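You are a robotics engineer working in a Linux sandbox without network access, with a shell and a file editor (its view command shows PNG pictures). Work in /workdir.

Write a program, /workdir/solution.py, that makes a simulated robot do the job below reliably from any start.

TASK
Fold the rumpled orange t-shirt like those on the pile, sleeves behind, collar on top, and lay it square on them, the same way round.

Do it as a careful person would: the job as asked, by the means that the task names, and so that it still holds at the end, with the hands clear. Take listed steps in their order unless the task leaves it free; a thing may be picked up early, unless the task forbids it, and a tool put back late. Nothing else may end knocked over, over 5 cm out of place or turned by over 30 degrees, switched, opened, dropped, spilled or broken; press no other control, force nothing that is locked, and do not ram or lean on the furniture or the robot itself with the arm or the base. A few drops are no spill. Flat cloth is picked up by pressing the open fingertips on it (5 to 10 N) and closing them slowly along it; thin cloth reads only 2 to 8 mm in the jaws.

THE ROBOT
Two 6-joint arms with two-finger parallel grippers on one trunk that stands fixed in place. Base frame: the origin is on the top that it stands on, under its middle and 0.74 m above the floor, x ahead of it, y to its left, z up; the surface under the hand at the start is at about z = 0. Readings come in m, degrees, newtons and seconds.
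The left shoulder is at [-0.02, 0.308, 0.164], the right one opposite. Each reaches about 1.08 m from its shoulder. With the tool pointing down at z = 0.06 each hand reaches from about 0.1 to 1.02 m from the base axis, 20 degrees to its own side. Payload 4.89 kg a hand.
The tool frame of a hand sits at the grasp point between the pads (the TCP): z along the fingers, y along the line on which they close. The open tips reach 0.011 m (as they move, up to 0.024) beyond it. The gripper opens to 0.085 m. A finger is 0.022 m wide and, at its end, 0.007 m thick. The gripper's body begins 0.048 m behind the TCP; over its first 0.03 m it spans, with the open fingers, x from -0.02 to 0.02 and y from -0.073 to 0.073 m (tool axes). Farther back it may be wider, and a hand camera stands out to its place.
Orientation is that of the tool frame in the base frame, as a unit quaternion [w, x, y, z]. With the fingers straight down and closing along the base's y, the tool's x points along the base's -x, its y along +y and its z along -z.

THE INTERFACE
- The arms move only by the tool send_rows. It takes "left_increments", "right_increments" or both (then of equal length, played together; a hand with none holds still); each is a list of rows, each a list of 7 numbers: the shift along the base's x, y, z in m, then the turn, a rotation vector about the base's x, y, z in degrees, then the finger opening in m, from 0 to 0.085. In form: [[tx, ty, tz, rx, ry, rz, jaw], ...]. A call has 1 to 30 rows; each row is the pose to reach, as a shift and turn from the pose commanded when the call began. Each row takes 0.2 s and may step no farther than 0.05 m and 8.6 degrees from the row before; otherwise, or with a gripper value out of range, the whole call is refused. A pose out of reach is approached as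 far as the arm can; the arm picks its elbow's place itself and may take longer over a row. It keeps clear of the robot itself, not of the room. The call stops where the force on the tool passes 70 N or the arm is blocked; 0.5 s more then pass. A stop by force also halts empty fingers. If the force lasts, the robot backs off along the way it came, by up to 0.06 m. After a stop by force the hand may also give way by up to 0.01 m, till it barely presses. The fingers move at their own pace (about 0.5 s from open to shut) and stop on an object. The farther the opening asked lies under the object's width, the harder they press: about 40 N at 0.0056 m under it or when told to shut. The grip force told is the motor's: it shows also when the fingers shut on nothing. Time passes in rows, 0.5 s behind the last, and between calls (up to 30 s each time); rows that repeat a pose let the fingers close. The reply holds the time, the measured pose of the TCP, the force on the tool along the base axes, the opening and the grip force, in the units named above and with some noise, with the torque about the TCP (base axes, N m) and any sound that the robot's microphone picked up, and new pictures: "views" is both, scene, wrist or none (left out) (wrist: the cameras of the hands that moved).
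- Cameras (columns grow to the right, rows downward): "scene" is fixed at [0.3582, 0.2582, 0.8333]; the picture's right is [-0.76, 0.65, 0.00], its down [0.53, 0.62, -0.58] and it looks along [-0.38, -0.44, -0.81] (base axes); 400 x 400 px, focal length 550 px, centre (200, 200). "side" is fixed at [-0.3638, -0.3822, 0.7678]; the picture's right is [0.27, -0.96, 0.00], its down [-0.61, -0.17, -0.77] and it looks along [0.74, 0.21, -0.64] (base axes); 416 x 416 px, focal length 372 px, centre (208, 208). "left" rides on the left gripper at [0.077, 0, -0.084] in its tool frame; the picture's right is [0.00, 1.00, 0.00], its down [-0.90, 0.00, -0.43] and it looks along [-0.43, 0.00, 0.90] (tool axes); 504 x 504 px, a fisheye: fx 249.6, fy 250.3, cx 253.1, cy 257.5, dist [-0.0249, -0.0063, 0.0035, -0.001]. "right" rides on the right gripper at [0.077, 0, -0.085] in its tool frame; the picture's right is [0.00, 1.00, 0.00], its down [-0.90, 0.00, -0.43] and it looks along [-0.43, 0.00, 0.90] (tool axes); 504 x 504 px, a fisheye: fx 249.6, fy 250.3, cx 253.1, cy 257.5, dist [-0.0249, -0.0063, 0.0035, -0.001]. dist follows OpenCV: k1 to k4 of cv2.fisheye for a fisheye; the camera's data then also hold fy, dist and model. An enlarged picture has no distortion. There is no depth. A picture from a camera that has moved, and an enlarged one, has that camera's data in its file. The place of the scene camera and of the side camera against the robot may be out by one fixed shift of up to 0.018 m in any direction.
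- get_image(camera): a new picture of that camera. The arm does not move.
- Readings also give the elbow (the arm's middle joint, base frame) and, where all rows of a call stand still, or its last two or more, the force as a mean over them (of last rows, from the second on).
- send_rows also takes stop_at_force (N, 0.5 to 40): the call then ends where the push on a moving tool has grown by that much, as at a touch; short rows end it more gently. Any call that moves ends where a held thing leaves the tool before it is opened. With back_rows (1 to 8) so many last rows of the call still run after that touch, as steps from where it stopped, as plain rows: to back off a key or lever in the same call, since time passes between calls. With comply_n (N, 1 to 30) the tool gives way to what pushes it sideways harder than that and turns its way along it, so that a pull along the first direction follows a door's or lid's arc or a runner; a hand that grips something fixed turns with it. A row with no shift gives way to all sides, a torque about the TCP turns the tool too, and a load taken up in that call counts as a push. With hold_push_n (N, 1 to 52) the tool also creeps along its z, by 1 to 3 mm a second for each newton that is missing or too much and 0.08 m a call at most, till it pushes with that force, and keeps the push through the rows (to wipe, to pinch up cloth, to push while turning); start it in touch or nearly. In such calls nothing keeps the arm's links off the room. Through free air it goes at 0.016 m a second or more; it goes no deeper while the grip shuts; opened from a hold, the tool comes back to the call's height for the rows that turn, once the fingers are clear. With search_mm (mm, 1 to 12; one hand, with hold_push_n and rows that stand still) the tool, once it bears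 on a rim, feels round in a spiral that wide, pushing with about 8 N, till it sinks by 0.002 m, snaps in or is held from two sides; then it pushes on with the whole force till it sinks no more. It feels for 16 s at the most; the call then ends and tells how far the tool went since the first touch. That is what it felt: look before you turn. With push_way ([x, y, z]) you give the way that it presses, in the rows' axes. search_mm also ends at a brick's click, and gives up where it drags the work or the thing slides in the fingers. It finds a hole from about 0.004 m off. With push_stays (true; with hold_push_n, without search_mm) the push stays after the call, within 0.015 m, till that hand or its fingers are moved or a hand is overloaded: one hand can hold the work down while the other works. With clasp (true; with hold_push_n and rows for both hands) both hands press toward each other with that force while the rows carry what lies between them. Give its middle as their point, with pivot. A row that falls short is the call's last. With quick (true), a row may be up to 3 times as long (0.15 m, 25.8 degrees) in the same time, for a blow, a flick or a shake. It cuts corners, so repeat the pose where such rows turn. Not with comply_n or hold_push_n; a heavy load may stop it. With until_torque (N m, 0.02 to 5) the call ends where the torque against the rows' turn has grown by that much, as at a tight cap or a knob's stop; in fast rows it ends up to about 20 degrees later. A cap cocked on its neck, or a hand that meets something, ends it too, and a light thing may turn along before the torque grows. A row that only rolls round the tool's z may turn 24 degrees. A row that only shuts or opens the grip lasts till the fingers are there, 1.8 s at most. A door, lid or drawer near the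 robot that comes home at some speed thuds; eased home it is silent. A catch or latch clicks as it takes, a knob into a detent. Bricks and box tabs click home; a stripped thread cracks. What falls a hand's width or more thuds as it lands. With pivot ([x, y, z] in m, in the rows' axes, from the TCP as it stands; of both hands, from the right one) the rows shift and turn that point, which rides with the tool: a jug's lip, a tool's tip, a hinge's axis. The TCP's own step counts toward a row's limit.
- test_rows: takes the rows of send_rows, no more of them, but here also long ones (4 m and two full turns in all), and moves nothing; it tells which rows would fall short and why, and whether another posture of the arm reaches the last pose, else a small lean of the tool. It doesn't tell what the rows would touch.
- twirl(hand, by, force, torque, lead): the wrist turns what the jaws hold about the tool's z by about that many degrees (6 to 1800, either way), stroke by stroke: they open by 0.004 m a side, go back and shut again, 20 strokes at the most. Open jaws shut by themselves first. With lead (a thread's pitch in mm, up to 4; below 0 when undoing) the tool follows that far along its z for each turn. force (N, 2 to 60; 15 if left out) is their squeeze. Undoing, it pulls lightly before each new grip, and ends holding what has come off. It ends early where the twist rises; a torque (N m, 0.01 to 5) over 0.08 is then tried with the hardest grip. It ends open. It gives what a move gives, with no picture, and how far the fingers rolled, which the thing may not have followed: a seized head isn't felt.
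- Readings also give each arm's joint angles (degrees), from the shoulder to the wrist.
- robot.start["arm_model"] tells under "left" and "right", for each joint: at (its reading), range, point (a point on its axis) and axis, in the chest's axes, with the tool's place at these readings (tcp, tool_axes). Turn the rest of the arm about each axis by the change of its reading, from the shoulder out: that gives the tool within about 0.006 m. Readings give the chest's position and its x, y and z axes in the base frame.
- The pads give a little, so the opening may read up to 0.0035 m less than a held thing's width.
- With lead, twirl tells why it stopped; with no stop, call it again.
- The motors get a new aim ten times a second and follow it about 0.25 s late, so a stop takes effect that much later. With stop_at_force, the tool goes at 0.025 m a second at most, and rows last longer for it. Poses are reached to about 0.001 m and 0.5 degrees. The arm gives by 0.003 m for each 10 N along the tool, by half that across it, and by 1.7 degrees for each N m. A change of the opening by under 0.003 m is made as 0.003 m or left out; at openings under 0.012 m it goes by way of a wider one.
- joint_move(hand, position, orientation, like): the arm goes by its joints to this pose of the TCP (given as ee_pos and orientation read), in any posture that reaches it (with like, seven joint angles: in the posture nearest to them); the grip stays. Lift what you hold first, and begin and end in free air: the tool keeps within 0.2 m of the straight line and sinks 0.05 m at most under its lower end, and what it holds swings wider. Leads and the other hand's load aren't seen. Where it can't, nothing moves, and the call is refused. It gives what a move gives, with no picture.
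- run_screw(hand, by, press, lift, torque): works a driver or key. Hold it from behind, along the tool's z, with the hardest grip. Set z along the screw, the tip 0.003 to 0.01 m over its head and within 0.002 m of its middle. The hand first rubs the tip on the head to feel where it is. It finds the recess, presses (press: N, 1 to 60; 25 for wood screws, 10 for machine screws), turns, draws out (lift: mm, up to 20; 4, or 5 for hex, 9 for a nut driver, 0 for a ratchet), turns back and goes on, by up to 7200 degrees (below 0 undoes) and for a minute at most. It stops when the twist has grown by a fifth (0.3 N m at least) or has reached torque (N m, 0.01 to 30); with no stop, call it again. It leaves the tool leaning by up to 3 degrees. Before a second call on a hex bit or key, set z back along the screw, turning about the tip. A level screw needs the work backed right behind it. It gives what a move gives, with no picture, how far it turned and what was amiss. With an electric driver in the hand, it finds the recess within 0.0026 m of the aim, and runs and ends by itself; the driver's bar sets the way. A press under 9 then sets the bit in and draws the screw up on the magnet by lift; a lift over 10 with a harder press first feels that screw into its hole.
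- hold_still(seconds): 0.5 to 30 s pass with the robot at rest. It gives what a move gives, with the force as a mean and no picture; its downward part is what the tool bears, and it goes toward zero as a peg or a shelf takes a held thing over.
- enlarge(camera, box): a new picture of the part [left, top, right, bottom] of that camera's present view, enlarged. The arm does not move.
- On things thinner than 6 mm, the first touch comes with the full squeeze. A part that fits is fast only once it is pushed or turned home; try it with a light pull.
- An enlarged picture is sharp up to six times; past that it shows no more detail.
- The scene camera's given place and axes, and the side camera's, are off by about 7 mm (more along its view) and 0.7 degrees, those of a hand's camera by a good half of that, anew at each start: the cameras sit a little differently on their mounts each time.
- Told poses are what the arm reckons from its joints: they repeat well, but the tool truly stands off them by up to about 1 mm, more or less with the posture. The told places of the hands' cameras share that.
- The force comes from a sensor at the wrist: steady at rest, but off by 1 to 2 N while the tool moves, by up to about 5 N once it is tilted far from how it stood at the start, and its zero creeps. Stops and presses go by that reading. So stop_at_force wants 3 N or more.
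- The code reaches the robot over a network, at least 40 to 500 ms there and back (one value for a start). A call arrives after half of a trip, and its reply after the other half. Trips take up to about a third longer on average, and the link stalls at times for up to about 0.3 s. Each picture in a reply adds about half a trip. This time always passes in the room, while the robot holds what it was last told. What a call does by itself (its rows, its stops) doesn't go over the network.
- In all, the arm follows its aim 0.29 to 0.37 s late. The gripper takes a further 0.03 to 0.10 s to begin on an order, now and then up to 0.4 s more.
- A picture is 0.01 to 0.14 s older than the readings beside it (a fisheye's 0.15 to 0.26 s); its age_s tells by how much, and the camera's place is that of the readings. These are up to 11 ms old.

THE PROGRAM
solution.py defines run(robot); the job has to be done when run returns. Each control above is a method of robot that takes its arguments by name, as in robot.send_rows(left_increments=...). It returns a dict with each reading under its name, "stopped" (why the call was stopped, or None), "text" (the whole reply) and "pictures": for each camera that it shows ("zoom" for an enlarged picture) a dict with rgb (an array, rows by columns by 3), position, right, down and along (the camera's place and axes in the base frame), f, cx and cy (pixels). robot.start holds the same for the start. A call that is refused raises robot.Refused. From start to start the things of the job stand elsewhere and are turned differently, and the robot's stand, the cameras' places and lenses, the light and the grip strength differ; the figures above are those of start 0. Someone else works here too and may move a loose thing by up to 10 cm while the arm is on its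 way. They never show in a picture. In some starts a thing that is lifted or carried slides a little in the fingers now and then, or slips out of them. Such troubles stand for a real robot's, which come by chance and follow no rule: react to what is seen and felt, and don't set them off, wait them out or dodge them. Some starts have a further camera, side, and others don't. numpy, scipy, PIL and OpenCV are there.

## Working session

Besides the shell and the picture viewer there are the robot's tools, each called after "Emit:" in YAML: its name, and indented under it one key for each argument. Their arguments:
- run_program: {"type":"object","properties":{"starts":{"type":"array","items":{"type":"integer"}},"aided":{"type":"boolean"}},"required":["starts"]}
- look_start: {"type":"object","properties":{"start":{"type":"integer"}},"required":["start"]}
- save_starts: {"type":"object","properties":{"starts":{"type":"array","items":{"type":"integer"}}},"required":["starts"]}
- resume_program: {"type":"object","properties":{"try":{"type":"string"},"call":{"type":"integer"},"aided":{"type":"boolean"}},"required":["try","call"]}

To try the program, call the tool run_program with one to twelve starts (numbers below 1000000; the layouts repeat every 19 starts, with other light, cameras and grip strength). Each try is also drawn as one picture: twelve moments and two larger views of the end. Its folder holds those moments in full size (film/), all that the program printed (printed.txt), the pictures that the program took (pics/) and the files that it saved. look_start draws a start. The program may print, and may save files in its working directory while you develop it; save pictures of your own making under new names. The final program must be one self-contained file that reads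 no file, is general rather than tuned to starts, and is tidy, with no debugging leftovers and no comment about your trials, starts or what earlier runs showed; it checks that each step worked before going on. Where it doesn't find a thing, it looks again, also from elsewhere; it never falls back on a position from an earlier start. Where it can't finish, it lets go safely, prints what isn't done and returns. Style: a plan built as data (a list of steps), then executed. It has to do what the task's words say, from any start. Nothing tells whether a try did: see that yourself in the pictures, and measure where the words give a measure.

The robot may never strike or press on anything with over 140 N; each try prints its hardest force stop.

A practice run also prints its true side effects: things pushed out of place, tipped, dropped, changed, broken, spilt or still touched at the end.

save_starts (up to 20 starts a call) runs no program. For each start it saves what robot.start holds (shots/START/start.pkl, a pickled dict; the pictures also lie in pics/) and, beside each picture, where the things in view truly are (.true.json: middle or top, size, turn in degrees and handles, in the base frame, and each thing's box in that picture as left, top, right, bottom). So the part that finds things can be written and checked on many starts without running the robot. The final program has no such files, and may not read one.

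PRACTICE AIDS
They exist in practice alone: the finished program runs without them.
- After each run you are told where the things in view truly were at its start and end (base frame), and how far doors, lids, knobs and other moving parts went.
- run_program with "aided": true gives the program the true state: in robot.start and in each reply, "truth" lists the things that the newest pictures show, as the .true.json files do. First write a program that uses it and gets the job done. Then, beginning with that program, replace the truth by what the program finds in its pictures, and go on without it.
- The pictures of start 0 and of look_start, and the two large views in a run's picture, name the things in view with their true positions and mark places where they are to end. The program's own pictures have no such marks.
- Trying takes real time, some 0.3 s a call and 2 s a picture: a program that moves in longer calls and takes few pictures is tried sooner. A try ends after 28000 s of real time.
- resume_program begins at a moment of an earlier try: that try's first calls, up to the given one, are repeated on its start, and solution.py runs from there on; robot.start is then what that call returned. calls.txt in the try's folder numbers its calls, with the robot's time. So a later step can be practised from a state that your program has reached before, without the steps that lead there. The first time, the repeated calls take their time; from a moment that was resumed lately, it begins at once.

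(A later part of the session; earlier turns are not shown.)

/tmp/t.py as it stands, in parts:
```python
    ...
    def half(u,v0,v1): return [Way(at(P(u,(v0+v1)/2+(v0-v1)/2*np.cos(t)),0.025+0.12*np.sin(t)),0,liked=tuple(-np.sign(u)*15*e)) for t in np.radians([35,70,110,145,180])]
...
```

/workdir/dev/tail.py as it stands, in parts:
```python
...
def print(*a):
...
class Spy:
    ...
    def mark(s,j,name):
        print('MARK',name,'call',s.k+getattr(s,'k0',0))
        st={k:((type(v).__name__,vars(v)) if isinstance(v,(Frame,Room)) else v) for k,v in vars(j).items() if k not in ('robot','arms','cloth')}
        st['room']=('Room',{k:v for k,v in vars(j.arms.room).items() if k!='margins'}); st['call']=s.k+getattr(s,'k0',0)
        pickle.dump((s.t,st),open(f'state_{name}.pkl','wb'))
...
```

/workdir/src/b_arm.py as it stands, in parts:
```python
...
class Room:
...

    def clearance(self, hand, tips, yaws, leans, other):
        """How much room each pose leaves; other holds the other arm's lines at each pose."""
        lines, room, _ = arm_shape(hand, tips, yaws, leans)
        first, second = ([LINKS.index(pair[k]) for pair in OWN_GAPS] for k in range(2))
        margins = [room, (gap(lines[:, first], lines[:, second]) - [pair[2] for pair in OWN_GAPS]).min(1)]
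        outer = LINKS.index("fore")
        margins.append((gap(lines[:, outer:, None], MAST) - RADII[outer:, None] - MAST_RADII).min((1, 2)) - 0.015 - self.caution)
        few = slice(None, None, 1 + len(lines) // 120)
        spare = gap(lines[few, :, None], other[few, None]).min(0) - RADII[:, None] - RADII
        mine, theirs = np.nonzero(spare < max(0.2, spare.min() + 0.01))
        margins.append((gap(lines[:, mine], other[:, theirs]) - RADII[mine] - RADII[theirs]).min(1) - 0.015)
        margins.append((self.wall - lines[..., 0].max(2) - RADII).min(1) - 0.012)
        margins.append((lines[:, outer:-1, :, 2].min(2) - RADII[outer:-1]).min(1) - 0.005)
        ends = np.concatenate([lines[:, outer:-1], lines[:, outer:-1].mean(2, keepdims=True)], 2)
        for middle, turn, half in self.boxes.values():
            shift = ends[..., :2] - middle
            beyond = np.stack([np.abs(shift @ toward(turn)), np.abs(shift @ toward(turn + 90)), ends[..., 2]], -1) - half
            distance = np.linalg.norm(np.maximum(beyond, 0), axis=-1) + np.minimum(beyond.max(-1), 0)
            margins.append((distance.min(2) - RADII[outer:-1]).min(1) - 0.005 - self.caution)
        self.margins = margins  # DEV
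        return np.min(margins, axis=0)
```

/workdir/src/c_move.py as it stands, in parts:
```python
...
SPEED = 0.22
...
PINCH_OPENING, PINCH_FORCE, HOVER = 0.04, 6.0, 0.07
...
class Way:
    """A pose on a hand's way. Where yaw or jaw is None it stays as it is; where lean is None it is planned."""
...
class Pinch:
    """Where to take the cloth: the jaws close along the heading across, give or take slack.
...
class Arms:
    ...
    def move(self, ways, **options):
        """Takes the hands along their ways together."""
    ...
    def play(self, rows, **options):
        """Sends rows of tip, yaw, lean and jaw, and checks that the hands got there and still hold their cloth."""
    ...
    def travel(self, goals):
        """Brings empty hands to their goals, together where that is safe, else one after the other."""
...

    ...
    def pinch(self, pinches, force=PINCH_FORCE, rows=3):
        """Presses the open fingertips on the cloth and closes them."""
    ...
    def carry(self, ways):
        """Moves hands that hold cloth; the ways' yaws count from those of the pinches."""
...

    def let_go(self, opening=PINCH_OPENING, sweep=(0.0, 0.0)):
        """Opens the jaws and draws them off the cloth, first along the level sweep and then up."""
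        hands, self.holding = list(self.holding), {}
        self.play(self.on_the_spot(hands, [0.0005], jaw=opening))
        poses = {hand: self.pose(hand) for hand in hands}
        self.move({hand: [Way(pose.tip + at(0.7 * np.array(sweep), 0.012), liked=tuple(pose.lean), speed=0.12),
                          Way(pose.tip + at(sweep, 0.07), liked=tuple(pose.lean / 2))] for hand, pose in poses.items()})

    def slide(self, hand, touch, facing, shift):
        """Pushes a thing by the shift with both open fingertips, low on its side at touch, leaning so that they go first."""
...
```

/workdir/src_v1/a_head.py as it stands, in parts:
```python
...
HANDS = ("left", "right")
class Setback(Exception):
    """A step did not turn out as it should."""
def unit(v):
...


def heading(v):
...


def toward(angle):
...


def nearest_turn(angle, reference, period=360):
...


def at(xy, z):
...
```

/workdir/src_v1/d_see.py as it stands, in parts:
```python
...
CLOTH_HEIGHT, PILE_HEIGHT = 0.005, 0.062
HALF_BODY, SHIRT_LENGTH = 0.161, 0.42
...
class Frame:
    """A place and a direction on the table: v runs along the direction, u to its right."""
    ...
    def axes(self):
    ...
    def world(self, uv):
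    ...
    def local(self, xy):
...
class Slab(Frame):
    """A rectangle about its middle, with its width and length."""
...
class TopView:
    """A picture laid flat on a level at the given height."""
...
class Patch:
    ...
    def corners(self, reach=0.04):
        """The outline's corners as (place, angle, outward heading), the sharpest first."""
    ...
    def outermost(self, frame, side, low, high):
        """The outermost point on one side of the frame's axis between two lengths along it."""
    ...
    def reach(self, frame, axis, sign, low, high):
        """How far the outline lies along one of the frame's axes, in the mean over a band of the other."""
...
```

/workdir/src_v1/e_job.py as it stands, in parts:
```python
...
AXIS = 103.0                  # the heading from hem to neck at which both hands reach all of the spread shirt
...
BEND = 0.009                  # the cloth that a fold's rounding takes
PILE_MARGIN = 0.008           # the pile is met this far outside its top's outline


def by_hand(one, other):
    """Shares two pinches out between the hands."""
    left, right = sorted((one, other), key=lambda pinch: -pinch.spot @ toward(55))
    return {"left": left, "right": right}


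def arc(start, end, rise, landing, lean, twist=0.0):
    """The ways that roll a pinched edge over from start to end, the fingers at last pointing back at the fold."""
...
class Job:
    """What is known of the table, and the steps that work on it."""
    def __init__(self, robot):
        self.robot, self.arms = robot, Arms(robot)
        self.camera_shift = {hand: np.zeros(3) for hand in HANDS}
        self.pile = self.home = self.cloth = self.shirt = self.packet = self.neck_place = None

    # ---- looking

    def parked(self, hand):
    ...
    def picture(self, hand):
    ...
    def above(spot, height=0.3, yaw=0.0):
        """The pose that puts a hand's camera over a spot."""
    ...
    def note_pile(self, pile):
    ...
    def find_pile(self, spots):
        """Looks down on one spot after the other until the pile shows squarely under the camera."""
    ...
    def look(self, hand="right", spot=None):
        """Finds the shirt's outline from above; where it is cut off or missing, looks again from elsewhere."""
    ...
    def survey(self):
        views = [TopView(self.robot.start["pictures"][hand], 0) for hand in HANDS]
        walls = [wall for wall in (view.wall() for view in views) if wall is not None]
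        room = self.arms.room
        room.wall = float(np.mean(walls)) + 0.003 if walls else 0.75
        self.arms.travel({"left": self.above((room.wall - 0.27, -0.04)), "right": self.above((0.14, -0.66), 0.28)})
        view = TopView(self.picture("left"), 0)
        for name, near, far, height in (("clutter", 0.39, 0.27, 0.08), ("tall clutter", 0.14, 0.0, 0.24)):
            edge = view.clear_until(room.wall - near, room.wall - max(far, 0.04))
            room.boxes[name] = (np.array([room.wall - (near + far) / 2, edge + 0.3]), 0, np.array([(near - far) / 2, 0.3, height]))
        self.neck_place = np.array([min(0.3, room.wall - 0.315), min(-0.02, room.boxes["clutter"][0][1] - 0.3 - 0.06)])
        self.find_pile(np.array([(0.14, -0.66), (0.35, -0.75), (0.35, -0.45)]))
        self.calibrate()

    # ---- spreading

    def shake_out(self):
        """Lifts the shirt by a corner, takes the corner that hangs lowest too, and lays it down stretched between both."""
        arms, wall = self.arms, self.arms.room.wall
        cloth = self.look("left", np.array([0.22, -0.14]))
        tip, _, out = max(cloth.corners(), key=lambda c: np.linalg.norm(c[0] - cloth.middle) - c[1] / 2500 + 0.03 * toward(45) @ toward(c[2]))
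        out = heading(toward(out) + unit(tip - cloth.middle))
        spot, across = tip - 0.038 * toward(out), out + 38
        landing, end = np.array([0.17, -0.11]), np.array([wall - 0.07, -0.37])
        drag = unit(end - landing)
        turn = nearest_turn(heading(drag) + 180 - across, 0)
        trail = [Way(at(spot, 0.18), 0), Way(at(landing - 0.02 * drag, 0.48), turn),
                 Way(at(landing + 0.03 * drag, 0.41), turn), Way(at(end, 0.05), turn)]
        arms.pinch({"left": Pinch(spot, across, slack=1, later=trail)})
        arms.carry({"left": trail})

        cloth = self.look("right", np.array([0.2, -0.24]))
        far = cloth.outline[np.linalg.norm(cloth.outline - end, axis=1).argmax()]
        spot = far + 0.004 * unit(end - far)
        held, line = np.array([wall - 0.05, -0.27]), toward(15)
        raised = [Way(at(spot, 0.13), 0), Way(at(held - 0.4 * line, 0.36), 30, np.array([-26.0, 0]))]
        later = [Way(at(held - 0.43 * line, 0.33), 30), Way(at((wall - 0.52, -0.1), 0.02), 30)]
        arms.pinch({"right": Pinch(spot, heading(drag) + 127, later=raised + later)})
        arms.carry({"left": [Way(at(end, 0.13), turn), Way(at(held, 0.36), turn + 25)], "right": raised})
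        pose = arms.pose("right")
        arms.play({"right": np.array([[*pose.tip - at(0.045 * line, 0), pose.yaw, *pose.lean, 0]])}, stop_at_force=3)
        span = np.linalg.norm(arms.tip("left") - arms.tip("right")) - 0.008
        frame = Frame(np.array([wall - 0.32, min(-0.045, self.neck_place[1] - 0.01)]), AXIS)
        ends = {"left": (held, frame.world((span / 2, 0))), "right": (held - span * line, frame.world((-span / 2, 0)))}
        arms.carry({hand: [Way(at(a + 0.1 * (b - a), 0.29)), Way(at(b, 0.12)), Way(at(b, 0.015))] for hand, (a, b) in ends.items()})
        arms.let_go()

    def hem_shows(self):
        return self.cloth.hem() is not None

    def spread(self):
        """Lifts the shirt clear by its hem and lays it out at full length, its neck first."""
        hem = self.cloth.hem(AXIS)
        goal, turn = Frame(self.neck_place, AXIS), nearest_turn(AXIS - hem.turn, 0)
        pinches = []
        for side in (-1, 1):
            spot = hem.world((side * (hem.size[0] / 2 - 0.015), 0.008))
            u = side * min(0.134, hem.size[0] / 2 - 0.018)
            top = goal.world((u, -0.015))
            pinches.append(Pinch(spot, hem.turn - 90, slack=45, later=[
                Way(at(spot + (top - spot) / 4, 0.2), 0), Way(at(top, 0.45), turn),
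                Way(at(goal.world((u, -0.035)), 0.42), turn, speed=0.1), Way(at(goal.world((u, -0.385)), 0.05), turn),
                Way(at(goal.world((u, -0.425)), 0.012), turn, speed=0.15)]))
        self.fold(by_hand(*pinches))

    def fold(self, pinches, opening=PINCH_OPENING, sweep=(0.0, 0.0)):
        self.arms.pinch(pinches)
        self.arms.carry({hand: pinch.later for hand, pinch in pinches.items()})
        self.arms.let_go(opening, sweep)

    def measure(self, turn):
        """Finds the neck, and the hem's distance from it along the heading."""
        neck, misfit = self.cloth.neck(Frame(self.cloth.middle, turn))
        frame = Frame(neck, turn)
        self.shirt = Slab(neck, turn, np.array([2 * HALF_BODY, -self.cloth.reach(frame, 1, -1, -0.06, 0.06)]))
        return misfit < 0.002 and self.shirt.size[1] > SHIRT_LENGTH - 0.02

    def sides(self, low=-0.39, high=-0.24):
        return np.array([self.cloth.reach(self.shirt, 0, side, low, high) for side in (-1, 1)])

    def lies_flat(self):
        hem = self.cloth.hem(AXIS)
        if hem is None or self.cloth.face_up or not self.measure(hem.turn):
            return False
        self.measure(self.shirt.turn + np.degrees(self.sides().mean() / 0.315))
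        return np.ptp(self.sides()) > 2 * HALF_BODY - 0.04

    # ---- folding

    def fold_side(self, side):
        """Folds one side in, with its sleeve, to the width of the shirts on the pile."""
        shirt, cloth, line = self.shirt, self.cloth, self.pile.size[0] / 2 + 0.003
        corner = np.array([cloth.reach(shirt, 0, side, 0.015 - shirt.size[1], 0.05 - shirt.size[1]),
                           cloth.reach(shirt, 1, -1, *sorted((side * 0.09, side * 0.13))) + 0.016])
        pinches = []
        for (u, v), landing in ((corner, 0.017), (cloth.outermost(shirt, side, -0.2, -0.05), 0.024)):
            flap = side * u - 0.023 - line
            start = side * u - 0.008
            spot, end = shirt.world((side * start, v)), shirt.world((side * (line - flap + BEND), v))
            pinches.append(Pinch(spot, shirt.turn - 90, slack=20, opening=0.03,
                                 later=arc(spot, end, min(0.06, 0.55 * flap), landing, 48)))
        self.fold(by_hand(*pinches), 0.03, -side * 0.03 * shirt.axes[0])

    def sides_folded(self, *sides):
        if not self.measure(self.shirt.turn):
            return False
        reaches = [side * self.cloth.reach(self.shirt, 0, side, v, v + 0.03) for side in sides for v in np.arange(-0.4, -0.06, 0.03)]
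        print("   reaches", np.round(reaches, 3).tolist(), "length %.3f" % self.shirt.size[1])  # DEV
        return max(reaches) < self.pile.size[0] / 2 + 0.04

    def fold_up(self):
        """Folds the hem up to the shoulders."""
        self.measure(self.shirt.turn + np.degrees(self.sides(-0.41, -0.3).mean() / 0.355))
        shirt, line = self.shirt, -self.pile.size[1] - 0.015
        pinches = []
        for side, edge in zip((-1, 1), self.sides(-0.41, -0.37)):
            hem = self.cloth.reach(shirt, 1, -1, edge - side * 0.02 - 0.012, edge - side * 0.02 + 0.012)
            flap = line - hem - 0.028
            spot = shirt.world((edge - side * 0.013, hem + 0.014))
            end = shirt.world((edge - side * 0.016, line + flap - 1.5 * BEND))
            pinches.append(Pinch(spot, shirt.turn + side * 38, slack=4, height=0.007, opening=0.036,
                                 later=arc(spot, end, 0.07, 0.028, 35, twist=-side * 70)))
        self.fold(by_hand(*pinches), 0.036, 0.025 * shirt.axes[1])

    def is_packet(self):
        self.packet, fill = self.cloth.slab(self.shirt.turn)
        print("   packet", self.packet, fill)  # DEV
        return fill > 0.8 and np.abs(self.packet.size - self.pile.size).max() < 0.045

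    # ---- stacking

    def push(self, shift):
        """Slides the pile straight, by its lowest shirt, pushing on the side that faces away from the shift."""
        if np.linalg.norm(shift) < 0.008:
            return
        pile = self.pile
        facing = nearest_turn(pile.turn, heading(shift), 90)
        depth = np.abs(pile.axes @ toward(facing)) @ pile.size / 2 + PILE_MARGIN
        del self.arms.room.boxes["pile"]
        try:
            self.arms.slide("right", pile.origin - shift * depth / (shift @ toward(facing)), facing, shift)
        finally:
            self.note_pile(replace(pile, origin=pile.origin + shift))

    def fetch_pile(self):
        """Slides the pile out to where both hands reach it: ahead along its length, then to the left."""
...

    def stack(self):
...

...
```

View /workdir/runs/013_start47/film.png

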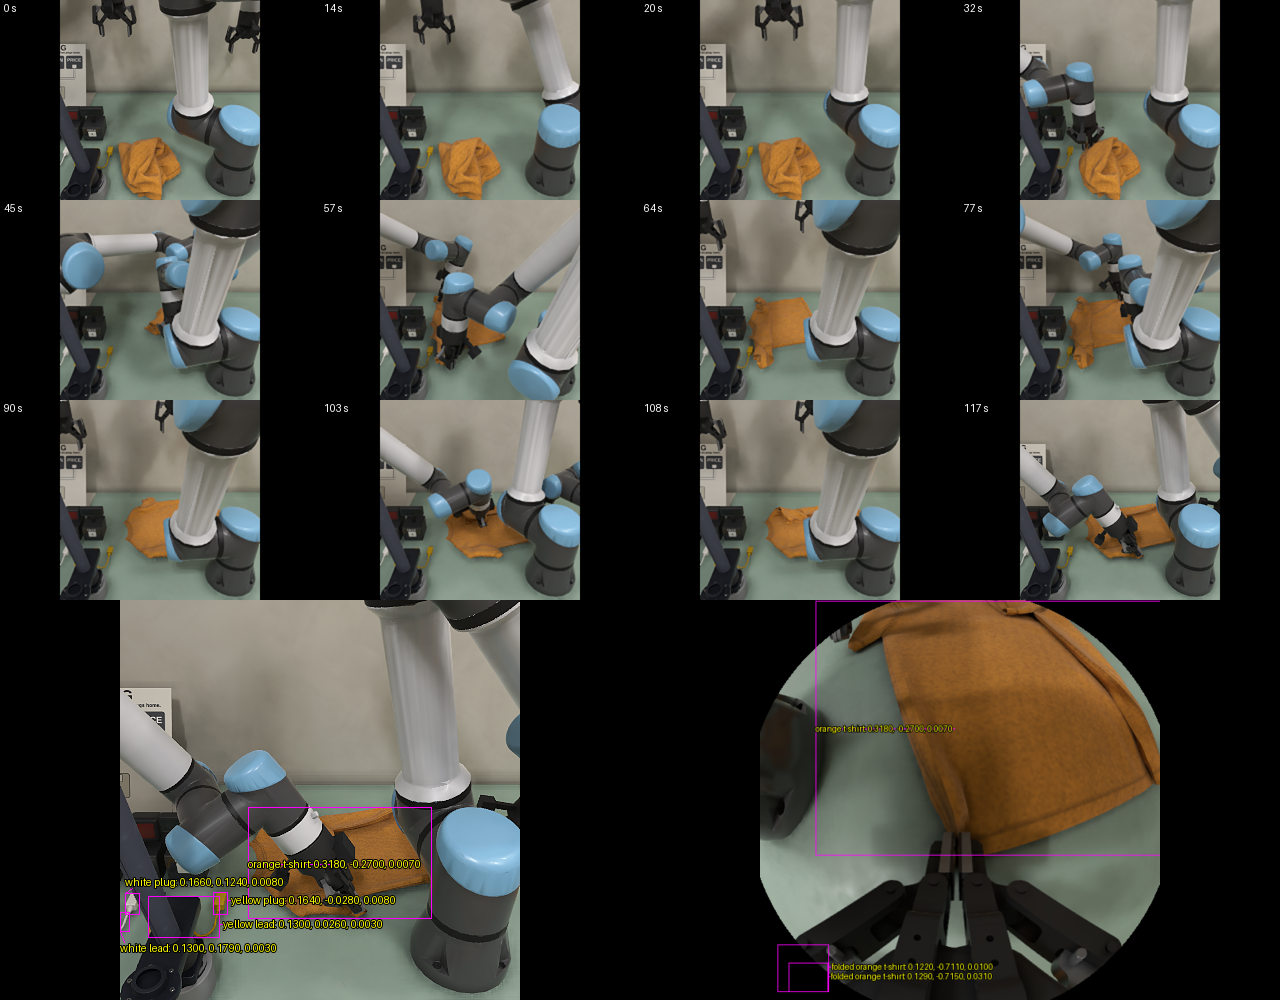

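```bash
cd /workdir && python3 - <<'E'
p='src/e_job.py'; s=open(p).read()
a=s.index("    # ---- spreading")
head=s[:a]
head=head.replace('("clutter", 0.39, 0.27, 0.08)','("clutter", 0.39, 0.27, 0.145)')
head=head.replace('''PILE_MARGIN = 0.008           # the pile is met this far outside its top's outline
''','''PILE_MARGIN = 0.008           # the pile is met this far outside its top's outline
SPRING = 0.009                # each side fold opens by about this much when the folded shirt is carried
''')
head=head.replace('''        self.pile = self.home = self.cloth = self.shirt = self.packet = self.neck_place = None
''','''        self.pile = self.home = self.cloth = self.shirt = self.packet = self.neck_place = None
        self.variant = {}  # DEV
''')
body='''    # ---- spreading

    def drag_out(self, tip, out):
        """Lifts the shirt by a corner with the left hand and trails it out; returns the end that hung lowest."""
        arms = self.arms
        spot, across = tip - 0.033 * toward(out), out + 38
        landing, end = np.array([0.17, -0.11]), np.array([arms.room.wall - 0.07, -0.37])
        drag = unit(end - landing)
        turn = nearest_turn(heading(drag) + 180 - across, 0)
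        trail = [Way(at(spot, 0.18), 0), Way(at(landing - 0.02 * drag, 0.48), turn),
                 Way(at(landing + 0.03 * drag, 0.41), turn), Way(at(end, 0.05), turn)]
        arms.pinch({"left": Pinch(spot, across, slack=1, later=trail)})
        arms.carry({"left": trail})
        cloth = self.look("right", np.array([0.2, -0.24]))
        return cloth.outline[np.linalg.norm(cloth.outline - end, axis=1).argmax()], turn, heading(drag)

    def shake_out(self):
        """Takes the shirt by two corners that lie far apart and lays it down stretched between them."""
        arms, wall = self.arms, self.arms.room.wall
        cloth = self.look("right", np.array([0.22, -0.17]))
        tip, _, out = max(cloth.corners(), key=lambda c: np.linalg.norm(c[0] - cloth.middle) - c[1] / 2500 + 0.03 * toward(45) @ toward(c[2]))
        out = heading(toward(out) + unit(tip - cloth.middle))
        for _ in range(3):
            far, turn, drag = self.drag_out(tip, out)
            end = arms.tip("left")[:2]
            print("   trail %.3f" % np.linalg.norm(far - end))  # DEV
            if np.linalg.norm(far - end) > 0.33:
                break
            arms.let_go()
            tip, out = far, heading(far - end)
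        else:
            raise Setback("the shirt does not come open")

        spot = far + 0.004 * unit(end - far)
        held, line = np.array([wall - 0.05, -0.27]), toward(15)
        raised = [Way(at(spot, 0.13), 0), Way(at(held - 0.4 * line, 0.36), 30, np.array([-26.0, 0]))]
        later = [Way(at(held - 0.43 * line, 0.33), 30), Way(at((wall - 0.52, -0.1), 0.02), 30)]
        arms.pinch({"right": Pinch(spot, drag + 127, later=raised + later)})
        arms.carry({"left": [Way(at(end, 0.13), turn), Way(at(held, 0.36), turn + 25)], "right": raised})
        pose = arms.pose("right")
        arms.play({"right": np.array([[*pose.tip - at(0.045 * line, 0), pose.yaw, *pose.lean, 0]])}, stop_at_force=3)
        span = np.linalg.norm(arms.tip("left") - arms.tip("right")) - 0.008
        frame = Frame(np.array([wall - 0.32, min(-0.045, self.neck_place[1] - 0.01)]), AXIS)
        ends = {"left": (held, frame.world((span / 2, 0))), "right": (held - span * line, frame.world((-span / 2, 0)))}
        arms.carry({hand: [Way(at(a + 0.1 * (b - a), 0.29)), Way(at(b, 0.12)), Way(at(b, 0.015))] for hand, (a, b) in ends.items()})
        arms.let_go()
        self.look()

    def hem_shows(self):
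        hem = self.cloth.hem(AXIS)
        return hem is not None and abs(nearest_turn(hem.turn - AXIS, 0)) < 50

    def take_and_lay(self, pinches, opening=PINCH_OPENING, sweep=(0.0, 0.0), **press):
        self.arms.pinch(pinches, **press)
        self.arms.carry({hand: pinch.later for hand, pinch in pinches.items()})
        self.arms.let_go(opening, sweep)

    def spread(self):
        """Lifts the shirt clear by its hem and lays it out at full length, its neck first."""
        hem = self.cloth.hem(AXIS)
        goal, turn = Frame(self.neck_place, AXIS), nearest_turn(AXIS - hem.turn, 0)
        pinches = []
        for side in (-1, 1):
            spot = hem.world((side * (hem.size[0] / 2 - 0.015), 0.008))
            u = side * min(0.134, hem.size[0] / 2 - 0.018)
            top = goal.world((u, -0.015))
            pinches.append(Pinch(spot, hem.turn - 90, slack=45, later=[
                Way(at(spot + (top - spot) / 4, 0.2), 0), Way(at(top, 0.45), turn),
                Way(at(goal.world((u, -0.035)), 0.42), turn, speed=0.1), Way(at(goal.world((u, -0.385)), 0.05), turn),
                Way(at(goal.world((u, -0.425)), 0.012), turn, speed=0.15)]))
        self.take_and_lay(by_hand(*pinches))
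        self.look()

    def measure(self, turn):
        """Finds the neck, and the hem's distance from it along the heading."""
        neck, misfit = self.cloth.neck(Frame(self.cloth.middle, turn))
        frame = Frame(neck, turn)
        self.shirt = Slab(neck, turn, np.array([2 * HALF_BODY, -self.cloth.reach(frame, 1, -1, -0.06, 0.06)]))
        return misfit < 0.002 and self.shirt.size[1] > SHIRT_LENGTH - 0.02

    def sides(self, low=-0.39, high=-0.24):
        return np.array([self.cloth.reach(self.shirt, 0, side, low, high) for side in (-1, 1)])

    def lies_flat(self):
        hem = self.cloth.hem(AXIS)
        if hem is None or self.cloth.face_up or not self.measure(hem.turn):
            return False
        self.measure(self.shirt.turn + np.degrees(self.sides().mean() / 0.315))
        return np.ptp(self.sides()) > 2 * HALF_BODY - 0.04

    # ---- folding

    @property
    def fold_line(self):
        return self.pile.size[0] / 2 - self.variant.get("spring", SPRING)

    def overhang(self, side, low, high):
        """How far the shirt lies beyond a side's fold line, at the most, between two lengths from the neck."""
        return max(side * self.cloth.reach(self.shirt, 0, side, v, v + 0.02) for v in np.arange(low, high, 0.02)) - self.fold_line

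    def fold_side(self, side):
        """Folds in what lies beyond one side's fold line: the hem's corner, the sleeve, or both at once."""
        shirt, cloth, line = self.shirt, self.cloth, self.fold_line
        takes = []
        if self.overhang(side, 0.015 - shirt.size[1], -0.3) > 0.02:
            u = cloth.reach(shirt, 0, side, 0.015 - shirt.size[1], 0.05 - shirt.size[1])
            takes.append((u, cloth.reach(shirt, 1, -1, *sorted((u - side * 0.055, u - side * 0.015))) + 0.016, 0.017))
        if not takes or self.overhang(side, -0.2, -0.05) > 0.02:
            takes.append((*cloth.outermost(shirt, side, -0.2 if takes else -0.3, -0.05), 0.026))
        pinches = []
        for u, v, landing in takes:
            flap = side * u - 0.023 - line
            spot, end = shirt.world((u - side * 0.008, v)), shirt.world((side * (line - flap + BEND), v))
            pinches.append(Pinch(spot, shirt.turn - 90, slack=20, opening=0.03,
                                 later=arc(spot, end, np.clip(0.55 * flap, 0.02, 0.06), landing, 48)))
        self.take_and_lay(by_hand(*pinches), 0.03, -side * 0.03 * shirt.axes[0])
        self.look()

    def sides_folded(self, *sides):
        if self.shirt is None or self.cloth.face_up or not self.measure(self.shirt.turn):
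            return False
        print("   reaches", [[round(1000 * side * self.cloth.reach(self.shirt, 0, side, v, v + 0.03)) for v in np.arange(-0.41, -0.05, 0.04)] for side in sides], "line %.3f length %.3f" % (self.fold_line, self.shirt.size[1]))  # DEV
        return max(self.overhang(side, 0.015 - self.shirt.size[1], -0.05) for side in sides) < 0.025

    def fold_up(self):
        """Folds the hem up to the shoulders."""
        self.measure(self.shirt.turn + np.degrees(self.sides(-0.41, -0.3).mean() / 0.355))
        shirt, line = self.shirt, -self.pile.size[1] - 0.002
        pinches = []
        for side, edge in zip((-1, 1), self.sides(-0.41, -0.37)):
            u = edge - side * 0.026
            hem = self.cloth.reach(shirt, 1, -1, u - 0.012, u + 0.012)
            flap = line - hem - 0.028
            if self.variant.get("diagonal"):  # DEV
                spot, end = shirt.world((edge - side * 0.013, hem + 0.014)), shirt.world((edge - side * 0.016, line + flap - 1.5 * BEND))  # DEV
                pinches.append(Pinch(spot, shirt.turn + side * 38, slack=4, height=0.007, opening=0.036, later=arc(spot, end, 0.07, 0.028, 35, twist=-side * 70)))  # DEV
                continue  # DEV
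            spot, end = shirt.world((u, hem + 0.01)), shirt.world((u, line + flap - BEND))
            pinches.append(Pinch(spot, shirt.turn, slack=5, height=0.007, opening=0.036, later=arc(spot, end, 0.07, 0.028, 35)))
        self.take_and_lay(by_hand(*pinches), 0.036, 0.025 * shirt.axes[1], rows=5)
        self.look(spot=shirt.world((0, -0.11)))

    def is_packet(self):
        if self.shirt is None:
            return False
        self.packet, fill = self.cloth.slab(self.shirt.turn)
        print("   packet", self.shirt.local(self.packet.origin).round(3), round(self.packet.turn - self.shirt.turn, 1), self.packet.size.round(3), round(fill, 2))  # DEV
        return fill > 0.8 and np.abs(self.packet.size - self.pile.size).max() < 0.04

    # ---- stacking

    def push(self, shift):
        """Slides the pile straight, by its lowest shirt, pushing on the side that faces away from the shift."""
        if np.linalg.norm(shift) < 0.008:
            return
        pile = self.pile
        facing = nearest_turn(pile.turn, heading(shift), 90)
        depth = np.abs(pile.axes @ toward(facing)) @ pile.size / 2 + PILE_MARGIN
        del self.arms.room.boxes["pile"]
        try:
            self.arms.slide("right", pile.origin - shift * depth / (shift @ toward(facing)), facing, shift)
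        finally:
            self.note_pile(replace(pile, origin=pile.origin + shift))

    @property
    def work_place(self):
        return np.array([self.arms.room.wall - 0.24, self.neck_place[1] - 0.425])

    def fetch_pile(self):
        """Slides the pile out to where both hands reach it: ahead along its length, then to the left."""
        self.arms.travel({"left": self.parked("left")})
        self.find_pile([self.pile.origin])
        self.home = self.home or self.pile
        self.push(toward(self.pile.turn) * (self.work_place - self.pile.origin)[0] / toward(self.pile.turn)[0])
        self.push(self.work_place - self.pile.origin)
        self.find_pile([self.pile.origin])
        self.look(spot=self.packet.origin)

    def pile_at_hand(self):
        return np.linalg.norm(self.pile.origin - self.work_place) < 0.05 and self.is_packet()

    def stack(self):
        """Lifts the packet by the corners of its fold and lays it over the pile, collar up and collar first."""
        packet, pile = self.packet, self.pile
        length, turn = packet.size[1], nearest_turn(pile.turn + 180 - packet.turn, 0)
        first, last = pile.size[1] / 2 + 0.038, 0.009 - pile.size[1] / 2
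        pinches = []
        for side in (-1, 1):
            u = side * (packet.size[0] / 2 - 0.028)
            v = self.cloth.reach(packet, 1, -1, u - 0.01, u + 0.01) + 0.008
            lift = [Way(at(packet.world((u, v + length * share)), z), 0)
                    for share, z in ((0.12, 0.09), (0.5, 0.18), (0.9, length + 0.03), (0.9, length + PILE_HEIGHT + 0.035))]
            lay = [Way(at(pile.world((-u, first + (last - first) * share)), PILE_HEIGHT + z), turn, speed=speed)
                   for share, z, speed in ((0, length + 0.035, SPEED), (0.04, length, 0.1), (0.5, 0.55 * length, 0.1),
                                           (0.9, 0.04, 0.1), (1, 0.02, 0.1))]
            pinches.append(Pinch(packet.world((u, v)), packet.turn, slack=6, height=0.014, later=lift + lay))
        self.take_and_lay(by_hand(*pinches), 0.025, -0.008 * pile.axes[1], force=4, rows=5)
        self.look_at_stack()

    def look_at_stack(self):
        self.arms.travel({"left": self.parked("left"), "right": self.above(self.pile.origin, 0.28)})
        patches = TopView(self.picture("right"), PILE_HEIGHT + 0.015).patches()
        if not patches:
            raise Setback("the pile is not to be seen")
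        self.top = min(patches, key=lambda patch: np.linalg.norm(patch.middle - self.pile.origin))

    def lies_square(self):
        uv = self.pile.local(self.top.outline)
        print("   top", uv.min(0).round(3), uv.max(0).round(3), "pile", (self.pile.size / 2).round(3))  # DEV
        return True

    def return_pile(self):
        """Slides the pile back to where it stood."""
        self.push(np.array([0, self.home.local(self.pile.origin)[0] / toward(self.home.turn)[0]]))
        self.push(self.home.origin - self.pile.origin)
        self.look_at_stack()
        slab = self.top.slab(self.pile.turn)[0]
        self.note_pile(replace(self.pile, origin=slab.origin, turn=slab.turn))

    def pile_is_home(self):
        print("   home", (self.pile.origin - self.home.origin).round(3), round(self.pile.turn - self.home.turn))  # DEV
        return np.linalg.norm(self.pile.origin - self.home.origin) < 0.025

    def withdraw(self):
        """Opens the hands, gently where they hold cloth, and parks them."""
        if self.arms.holding:
            self.arms.lower()
            self.arms.let_go()
        self.arms.travel({hand: self.parked(hand) for hand in HANDS})
'''
head=head.replace('''def by_hand(one, other):
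    """Shares two pinches out between the hands."""
    left, right = sorted((one, other), key=lambda pinch: -pinch.spot @ toward(55))
    return {"left": left, "right": right}
''','''def by_hand(*pinches):
    """Shares one or two pinches out between the hands."""
    if len(pinches) == 1:
        return {"left" if pinches[0].spot[1] > -0.3 else "right": pinches[0]}
    return dict(zip(HANDS, sorted(pinches, key=lambda pinch: -pinch.spot @ toward(55))))
''')
head=head.replace("self.pile = self.home = self.cloth = self.shirt = self.packet = self.neck_place = None","self.pile = self.home = self.cloth = self.shirt = self.packet = self.top = self.neck_place = None")
open(p,'w').write(head+body)

p='src/c_move.py'; s=open(p).read()
s=s.replace('''    def let_go(self''','''    def lower(self):
        """Brings hands that hold cloth straight down, to where it can be let go without a fall."""
        tips = {hand: self.tip(hand) for hand in self.holding}
        self.move({hand: [Way(at(tip, min(tip[2], 0.03 + self.room.height_at(tip[:2]))))] for hand, tip in tips.items()})

    def let_go(self''')
open(p,'w').write(s)
p='src/b_arm.py'; s=open(p).read()
s=s.replace('''    def clearance(self''','''    def height_at(self, spot):
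        return max([0.0] + [half[2] for middle, turn, half in self.boxes.values()
                            if (np.abs(np.array([toward(turn), toward(turn + 90)]) @ (spot - middle)) < half[:2] + 0.04).all()])

    def clearance(self''')
open(p,'w').write(s)
E
cat > src/f_plan.py <<'E'


# ---------------------------------------------------------------- the plan

@dataclass
class Step:
    """Something to do, and the test, on the latest look, of whether its result holds."""
    name: str
    act: callable
    holds: callable = None


PLAN = [
    Step("survey the table and the pile", Job.survey),
    Step("shake the shirt out", Job.shake_out, Job.hem_shows),
    Step("spread it face down", Job.spread, Job.lies_flat),
    Step("fold the far side in", lambda job: job.fold_side(1), lambda job: job.sides_folded(1)),
    Step("fold the near side in", lambda job: job.fold_side(-1), lambda job: job.sides_folded(-1, 1)),
    Step("fold the hem up", Job.fold_up, Job.is_packet),
    Step("slide the pile out to both hands", Job.fetch_pile, Job.pile_at_hand),
    Step("lay the shirt on the pile", Job.stack, Job.lies_square),
    Step("slide the pile back", Job.return_pile, Job.pile_is_home),
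    Step("take the hands clear", Job.withdraw),
]
E
cat > dev/e15.py <<'E'

def trial(robot,fake=False):
    j=Job(robot); tries=0; k=0
    while k<len(PLAN):
        step=PLAN[k]; step.act(j)
        if k==0:
            h=int(1e4*sum(np.abs(robot.start['left_ee_pos']+robot.start['right_ee_pos'])))
            j.variant=dict(spring=(0.009,0.004)[h%2],diagonal=(h//2)%3==0); print('VARIANT',j.variant,j.pile,j.neck_place); print('SURVEYED',robot.n)
        ok=step.holds is None or step.holds(j); print('STEP',step.name,ok); robot.mark(j,str(k))
        if ok: k+=1
        elif k in (3,4) and tries<2: tries+=1
        else: break
E
sed -i "s/if k not in ('robot','arms','cloth')/if k not in ('robot','arms','cloth','top')/" dev/tail.py
./mk.sh e15 && python3 /tmp/f.py 0 | grep -v '^#'; bash /tmp/all.sh
```

```text
== 0 t=182
VARIANT {'spring': 0.004, 'diagonal': False} Slab(origin=array([ 0.12085326, -0.68339389]), turn=np.float64(-15.0), size=array([0.17470845, 0.21693234])) [ 0.284 -0.02 ]
SURVEYED 4
STEP survey the table and the pile True
MARK 0 call 8
   clearance -0.018 ['shake_out', 'drag_out', 'carry'] left node 11/17 other [ 0.24 -0.16  0.36] 54 [ 16. -48.]
   trail 0.409
STEP shake the shirt out True
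MARK 1 call 27
STEP spread it face down True
MARK 2 call 35
   reaches [[90, 91, 92, 92, 90, 91, 91, 92, 92]] line 0.083 length 0.432
STEP fold the far side in True
MARK 3 call 43
   reaches [[91, 91, 91, 91, 91, 91, 91, 91, 91], [90, 91, 92, 92, 90, 91, 91, 92, 92]] line 0.083 length 0.432
STEP fold the near side in True
MARK 4 call 51
   clearance -0.009 ['fold_up', 'take_and_lay', 'pinch'] left node 10/10 joint [ 0.44 -0.42  0.01] -161 [-8. -2.]
   clearance -0.009 ['fold_up', 'take_and_lay', 'carry'] left node 0/8 joint [ 0.44 -0.42  0.01] -161 [-8. -2.]
   clearance -0.007 ['fold_up', 'take_and_lay', 'carry'] right node 0/8 other [ 0.32 -0.45  0.01] 18 [-0.  0.]
   packet [ 0.    -0.115] 0.5 [0.184 0.215] 0.96
STEP fold the hem up True
MARK 5 call 60
   packet [ 0.    -0.115] -0.5 [0.184 0.215] 0.96
STEP slide the pile out to both hands True
MARK 6 call 70
   top [-0.083 -0.104] [0.083 0.103] pile [0.088 0.109]
STEP lay the shirt on the pile True
MARK 7 call 79
   home [-0.  0.] 0
STEP slide the pile back True
MARK 8 call 85
STEP take the hands clear True
MARK 9 call 86

== 0 t=182
   clearance -0.018 ['shake_out', 'drag_out', 'carry'] left node 11/17 other [ 0.24 -0.16  0.36] 54 [ 24. -40.]
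== 1 t=179
   clearance -0.019 ['shake_out', 'drag_out', 'carry'] left node 11/16 other [ 0.29 -0.2   0.31] 52 [-48. -16.]
   clearance -0.002 ['return_pile', 'push', 'slide'] right node 6/15 wall [ 0.51 -0.55  0.12] 11 [ -6. -13.]
== 2 t=177
   clearance -0.020 ['shake_out', 'drag_out', 'carry'] left node 11/16 other [ 0.29 -0.2   0.31] 52 [-48. -16.]
== 3 t=96
   clearance -0.019 ['shake_out', 'drag_out', 'carry'] left node 11/16 other [ 0.29 -0.2   0.31] 52 [-48. -16.]
   clearance -0.015 ['fold_up', 'take_and_lay', 'pinch'] right node 7/7 own [ 0.31 -0.47  0.01] 17 [8. 2.]
   clearance -0.025 ['fold_up', 'take_and_lay', 'pinch'] left node 11/11 joint [ 0.44 -0.44  0.01] -162 [0. 0.]
    raise Setback("there is no clear way for the arms")
solution.Setback: there is no clear way for the arms
== 4 t=179
   clearance -0.011 ['return_pile', 'push', 'slide'] right node 6/16 wall [ 0.51 -0.68  0.12] 0 [-8. -0.]
== 5 t=182
== 6 t=178
   clearance -0.007 ['return_pile', 'push', 'slide'] right node 6/16 wall [ 0.55 -0.61  0.12] 7 [ -6. -13.]
== 7 t=181
   clearance -0.012 ['return_pile', 'push', 'slide'] right node 6/16 wall [ 0.51 -0.62  0.12] 0 [-8.  0.]
== 8 t=182
   clearance -0.004 ['return_pile', 'push', 'slide'] right node 6/16 wall [ 0.56 -0.54  0.12] 9 [ -6. -13.]
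== 9 t=96
   clearance -0.018 ['shake_out', 'drag_out', 'carry'] left node 11/17 other [ 0.24 -0.16  0.36] 54 [ 16. -48.]
   clearance -0.019 ['shake_out', 'drag_out', 'carry'] left node 11/16 other [ 0.29 -0.2   0.31] 52 [-48. -16.]
   clearance -0.009 ['fold_up', 'take_and_lay', 'pinch'] left node 10/10 joint [ 0.44 -0.42  0.01] -161 [-8. -2.]
   clearance -0.009 ['fold_up', 'take_and_lay', 'carry'] left node 0/8 joint [ 0.44 -0.42  0.01] -161 [-8. -2.]
   clearance -0.007 ['fold_up', 'take_and_lay', 'carry'] right node 0/8 other [ 0.32 -0.45  0.01] 18 [-0.  0.]
   clearance -0.015 ['fold_up', 'take_and_lay', 'pinch'] right node 7/7 own [ 0.31 -0.47  0.01] 17 [8. 2.]
   clearance -0.025 ['fold_up', 'take_and_lay', 'pinch'] left node 11/11 joint [ 0.44 -0.44  0.01] -162 [0. 0.]
    raise Setback("there is no clear way for the arms")
solution.Setback: there is no clear way for the arms
== 10 t=178
   clearance -0.017 ['shake_out', 'drag_out', 'carry'] left node 10/16 other [ 0.24 -0.16  0.36] 55 [ 24. -40.]
   clearance -0.003 ['<lambda>', 'fold_side', 'take_and_lay', 'pinch'] right node 7/7 pile [ 0.24 -0.46  0.01] 103 [-4. 16.]
   clearance -0.003 ['<lambda>', 'fold_side', 'take_and_lay', 'carry'] right node 0/5 pile [ 0.24 -0.46  0.01] 103 [-4. 16.]
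== 11 t=178
   clearance -0.016 ['shake_out', 'drag_out', 'carry'] left node 12/18 other [ 0.29 -0.19  0.32] 59 [-48. -16.]
   clearance -0.007 ['fold_up', 'take_and_lay', 'pinch'] left node 10/10 joint [ 0.44 -0.42  0.01] -162 [-8. -2.]
   clearance -0.008 ['fold_up', 'take_and_lay', 'carry'] left node 0/8 joint [ 0.44 -0.42  0.01] -162 [-8. -2.]
   clearance -0.007 ['fold_up', 'take_and_lay', 'carry'] right node 0/8 other [ 0.31 -0.45  0.01] 17 [0. 0.]
   clearance -0.016 ['fold_up', 'take_and_lay', 'pinch'] left node 10/10 joint [ 0.46 -0.42  0.01] -161 [-8. -2.]
   clearance -0.016 ['fold_up', 'take_and_lay', 'carry'] left node 0/8 joint [ 0.46 -0.42  0.01] -161 [-8. -2.]
   clearance -0.007 ['fold_up', 'take_and_lay', 'carry'] right node 0/8 other [ 0.33 -0.44  0.01] 13 [-0. -0.]
   clearance -0.008 ['return_pile', 'push', 'slide'] right node 6/16 wall [ 0.5  -0.49  0.12] 19 [-10.   3.]
== 12 t=178
   clearance -0.008 ['return_pile', 'push', 'slide'] right node 6/16 wall [ 0.5  -0.61  0.12] 6 [-7. -7.]
== 13 t=178
   clearance -0.018 ['shake_out', 'drag_out', 'carry'] left node 11/17 other [ 0.24 -0.16  0.36] 54 [ 16. -48.]
   clearance -0.017 ['shake_out', 'drag_out', 'carry'] left node 12/18 other [ 0.29 -0.19  0.32] 58 [-48. -16.]
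   clearance -0.016 ['fold_up', 'take_and_lay', 'pinch'] left node 10/10 joint [ 0.46 -0.42  0.01] -161 [-8. -2.]
   clearance -0.009 ['fold_up', 'take_and_lay', 'pinch'] left node 10/10 joint [ 0.44 -0.42  0.01] -162 [-8. -2.]
   clearance -0.016 ['fold_up', 'take_and_lay', 'carry'] left node 0/8 joint [ 0.46 -0.42  0.01] -161 [-8. -2.]
   clearance -0.007 ['fold_up', 'take_and_lay', 'carry'] right node 0/8 other [ 0.33 -0.44  0.01] 13 [0. 0.]
   clearance -0.009 ['fold_up', 'take_and_lay', 'carry'] left node 0/8 joint [ 0.44 -0.42  0.01] -162 [-8. -2.]
   clearance -0.007 ['fold_up', 'take_and_lay', 'carry'] right node 0/8 other [ 0.31 -0.45  0.01] 17 [0. 0.]
   clearance -0.006 ['return_pile', 'push', 'slide'] right node 6/16 wall [ 0.56 -0.69  0.12] -7 [-6. 13.]
== 14 t=177
   clearance -0.018 ['shake_out', 'drag_out', 'carry'] left node 11/16 other [ 0.29 -0.2   0.31] 52 [-48. -16.]
   clearance -0.018 ['shake_out', 'drag_out', 'carry'] left node 11/16 other [ 0.29 -0.2   0.31] 52 [-48. -16.]
   clearance -0.007 ['<lambda>', 'fold_side', 'take_and_lay', 'pinch'] right node 7/7 own [ 0.24 -0.46  0.01] -57 [-13.  20.]
   clearance -0.007 ['<lambda>', 'fold_side', 'take_and_lay', 'carry'] right node 0/5 own [ 0.24 -0.46  0.01] -57 [-13.  20.]
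   clearance -0.009 ['return_pile', 'push', 'slide'] right node 6/15 wall [ 0.51 -0.61  0.12] 3 [ -7. -12.]
== 15 t=181
   clearance -0.017 ['shake_out', 'drag_out', 'carry'] left node 11/17 other [ 0.29 -0.19  0.32] 58 [-48. -16.]
   clearance -0.018 ['shake_out', 'drag_out', 'carry'] left node 12/18 other [ 0.29 -0.19  0.32] 58 [-48. -16.]
   clearance -0.004 ['<lambda>', 'fold_side', 'take_and_lay', 'pinch'] right node 7/7 own [ 0.25 -0.46  0.01] -57 [-9. 13.]
   clearance -0.004 ['<lambda>', 'fold_side', 'take_and_lay', 'carry'] right node 0/5 own [ 0.25 -0.46  0.01] -57 [-9. 13.]
   clearance -0.017 ['fold_up', 'take_and_lay', 'pinch'] left node 10/10 joint [ 0.46 -0.42  0.01] -161 [-8. -2.]
   clearance -0.017 ['fold_up', 'take_and_lay', 'carry'] left node 0/8 joint [ 0.46 -0.42  0.01] -161 [-8. -2.]
   clearance -0.007 ['fold_up', 'take_and_lay', 'carry'] right node 0/8 other [ 0.33 -0.44  0.01] 13 [0. 0.]
   clearance -0.016 ['fold_up', 'take_and_lay', 'pinch'] left node 10/10 joint [ 0.46 -0.42  0.01] -162 [-8. -2.]
   clearance -0.017 ['fold_up', 'take_and_lay', 'carry'] left node 0/8 joint [ 0.46 -0.42  0.01] -162 [-8. -2.]
   clearance -0.007 ['fold_up', 'take_and_lay', 'carry'] right node 0/8 other [ 0.33 -0.44  0.01] 12 [0. 0.]
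== 16 t=178
   clearance -0.017 ['shake_out', 'drag_out', 'carry'] left node 12/18 other [ 0.29 -0.19  0.32] 58 [-48. -16.]
   clearance -0.018 ['shake_out', 'drag_out', 'carry'] left node 11/17 other [ 0.24 -0.16  0.36] 53 [ 16. -48.]
   clearance -0.006 ['<lambda>', 'fold_side', 'take_and_lay', 'pinch'] right node 7/7 pile [ 0.25 -0.46  0.01] 82 [ 2. 16.]
   clearance -0.006 ['<lambda>', 'fold_side', 'take_and_lay', 'carry'] right node 0/5 pile [ 0.25 -0.46  0.01] 82 [ 2. 16.]
   clearance -0.008 ['fold_up', 'take_and_lay', 'pinch'] left node 10/10 joint [ 0.44 -0.42  0.01] -161 [-8. -2.]
   clearance -0.008 ['fold_up', 'take_and_lay', 'carry'] left node 0/8 joint [ 0.44 -0.42  0.01] -161 [-8. -2.]
   clearance -0.007 ['fold_up', 'take_and_lay', 'carry'] right node 0/8 other [ 0.31 -0.45  0.01] 18 [0. 0.]
== 17 t=178
   clearance -0.017 ['shake_out', 'drag_out', 'carry'] left node 12/18 other [ 0.29 -0.19  0.32] 58 [-48. -16.]
   clearance -0.017 ['shake_out', 'drag_out', 'carry'] left node 12/18 other [ 0.29 -0.19  0.32] 58 [-48. -16.]
   clearance -0.005 ['<lambda>', 'fold_side', 'take_and_lay', 'pinch'] right node 7/7 own [ 0.25 -0.46  0.01] -56 [-9. 13.]
   clearance -0.005 ['<lambda>', 'fold_side', 'take_and_lay', 'carry'] right node 0/5 own [ 0.25 -0.46  0.01] -56 [-9. 13.]
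   clearance -0.017 ['fold_up', 'take_and_lay', 'pinch'] left node 10/10 joint [ 0.46 -0.42  0.01] -161 [-8. -2.]
   clearance -0.017 ['fold_up', 'take_and_lay', 'carry'] left node 0/8 joint [ 0.46 -0.42  0.01] -161 [-8. -2.]
   clearance -0.007 ['fold_up', 'take_and_lay', 'carry'] right node 0/8 other [ 0.33 -0.45  0.01] 13 [-0. -0.]
   clearance -0.016 ['fold_up', 'take_and_lay', 'pinch'] left node 10/10 joint [ 0.46 -0.42  0.01] -161 [-8. -2.]
   clearance -0.016 ['fold_up', 'take_and_lay', 'carry'] left node 0/8 joint [ 0.46 -0.42  0.01] -161 [-8. -2.]
   clearance -0.007 ['fold_up', 'take_and_lay', 'carry'] right node 0/8 other [ 0.33 -0.45  0.01] 13 [0. 0.]
   clearance -0.011 ['return_pile', 'push', 'slide'] right node 6/16 wall [ 0.56 -0.65  0.12] 0 [-8.  0.]
== 18 t=176
   clearance -0.004 ['return_pile', 'push', 'slide'] right node 6/16 wall [ 0.56 -0.54  0.12] 9 [ -6. -13.]
   clearance -0.018 ['shake_out', 'drag_out', 'carry'] left node 11/16 other [ 0.29 -0.2   0.31] 52 [-48. -16.]
   clearance -0.007 ['return_pile', 'push', 'slide'] right node 6/15 wall [ 0.51 -0.64  0.12] 7 [ -6. -13.]
```

```bash
cd /workdir && grep -h -A0 '^flat\|^Room' runs/013_*/log.txt | cut -c1-150; grep -h 'n=2[0-9] L.*R\|n=30 L.*R' runs/013_start47/log.txt | cut -c1-200
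```

```text
Room(wall=0.6010000000000006, boxes={'clutter': (array([0.271, 0.356]), 0, array([0.06, 0.3 , 0.08])), 'tall clutter': (array([0.531, 0.466]), 0, arra
--
flat True Slab(origin=array([ 0.26823578, -0.03006161]), turn=np.float64(105.13989511665969), size=array([0.322     , 0.43255474])) [-0.1584449   0.15
--
Room(wall=0.5950000000000006, boxes={'clutter': (array([0.265, 0.316]), 0, array([0.06, 0.3 , 0.08])), 'tall clutter': (array([0.525, 0.422]), 0, arra
--
flat True Slab(origin=array([ 0.27268221, -0.05361438]), turn=np.float64(104.41218571812804), size=array([0.322     , 0.43104713])) [-0.15658623  0.15
--
Room(wall=0.6040000000000006, boxes={'clutter': (array([0.274, 0.308]), 0, array([0.06, 0.3 , 0.08])), 'tall clutter': (array([0.534, 0.416]), 0, arra
--
flat True Slab(origin=array([ 0.27944683, -0.0581576 ]), turn=np.float64(105.82655572326581), size=array([0.322     , 0.43530505])) [-0.15911941  0.16
--
Room(wall=0.5960000000000006, boxes={'clutter': (array([0.266, 0.35 ]), 0, array([0.06, 0.3 , 0.08])), 'tall clutter': (array([0.526, 0.456]), 0, arra
--
Room(wall=0.6430000000000007, boxes={'clutter': (array([0.313, 0.402]), 0, array([0.06, 0.3 , 0.08])), 'tall clutter': (array([0.573, 0.506]), 0, arra
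--
flat True Slab(origin=array([ 0.30251262, -0.02352492]), turn=np.float64(103.49382642745967), size=array([0.322     , 0.42802691])) [-0.1549651   0.15
--
Room(wall=0.6470000000000007, boxes={'clutter': (array([0.317, 0.41 ]), 0, array([0.06, 0.3 , 0.08])), 'tall clutter': (array([0.577, 0.522]), 0, arra
--
flat True Slab(origin=array([ 0.29713429, -0.02252425]), turn=np.float64(103.27457083572737), size=array([0.322     , 0.44100263])) [-0.16008192  0.16
#11 t=20.4 real=5 cpu=0.2 n=21 L [0.298, -0.14, 0.372] F[-0.2, 0.8, -0.5] w0.0851 g0.0 R [0.384, -0.76, 0.242] F[-0.9, -0.9, 0.0] w0.0851 g0.1 
#32 t=83.1 real=45 cpu=0.1 n=27 L [0.509, -0.429, 0.031] F[-2.3, 1.6, 1.4] w0.0038 g21.6 R [0.26, -0.497, 0.033] F[0.2, -0.8, 0.1] w0.0038 g6.4 
```

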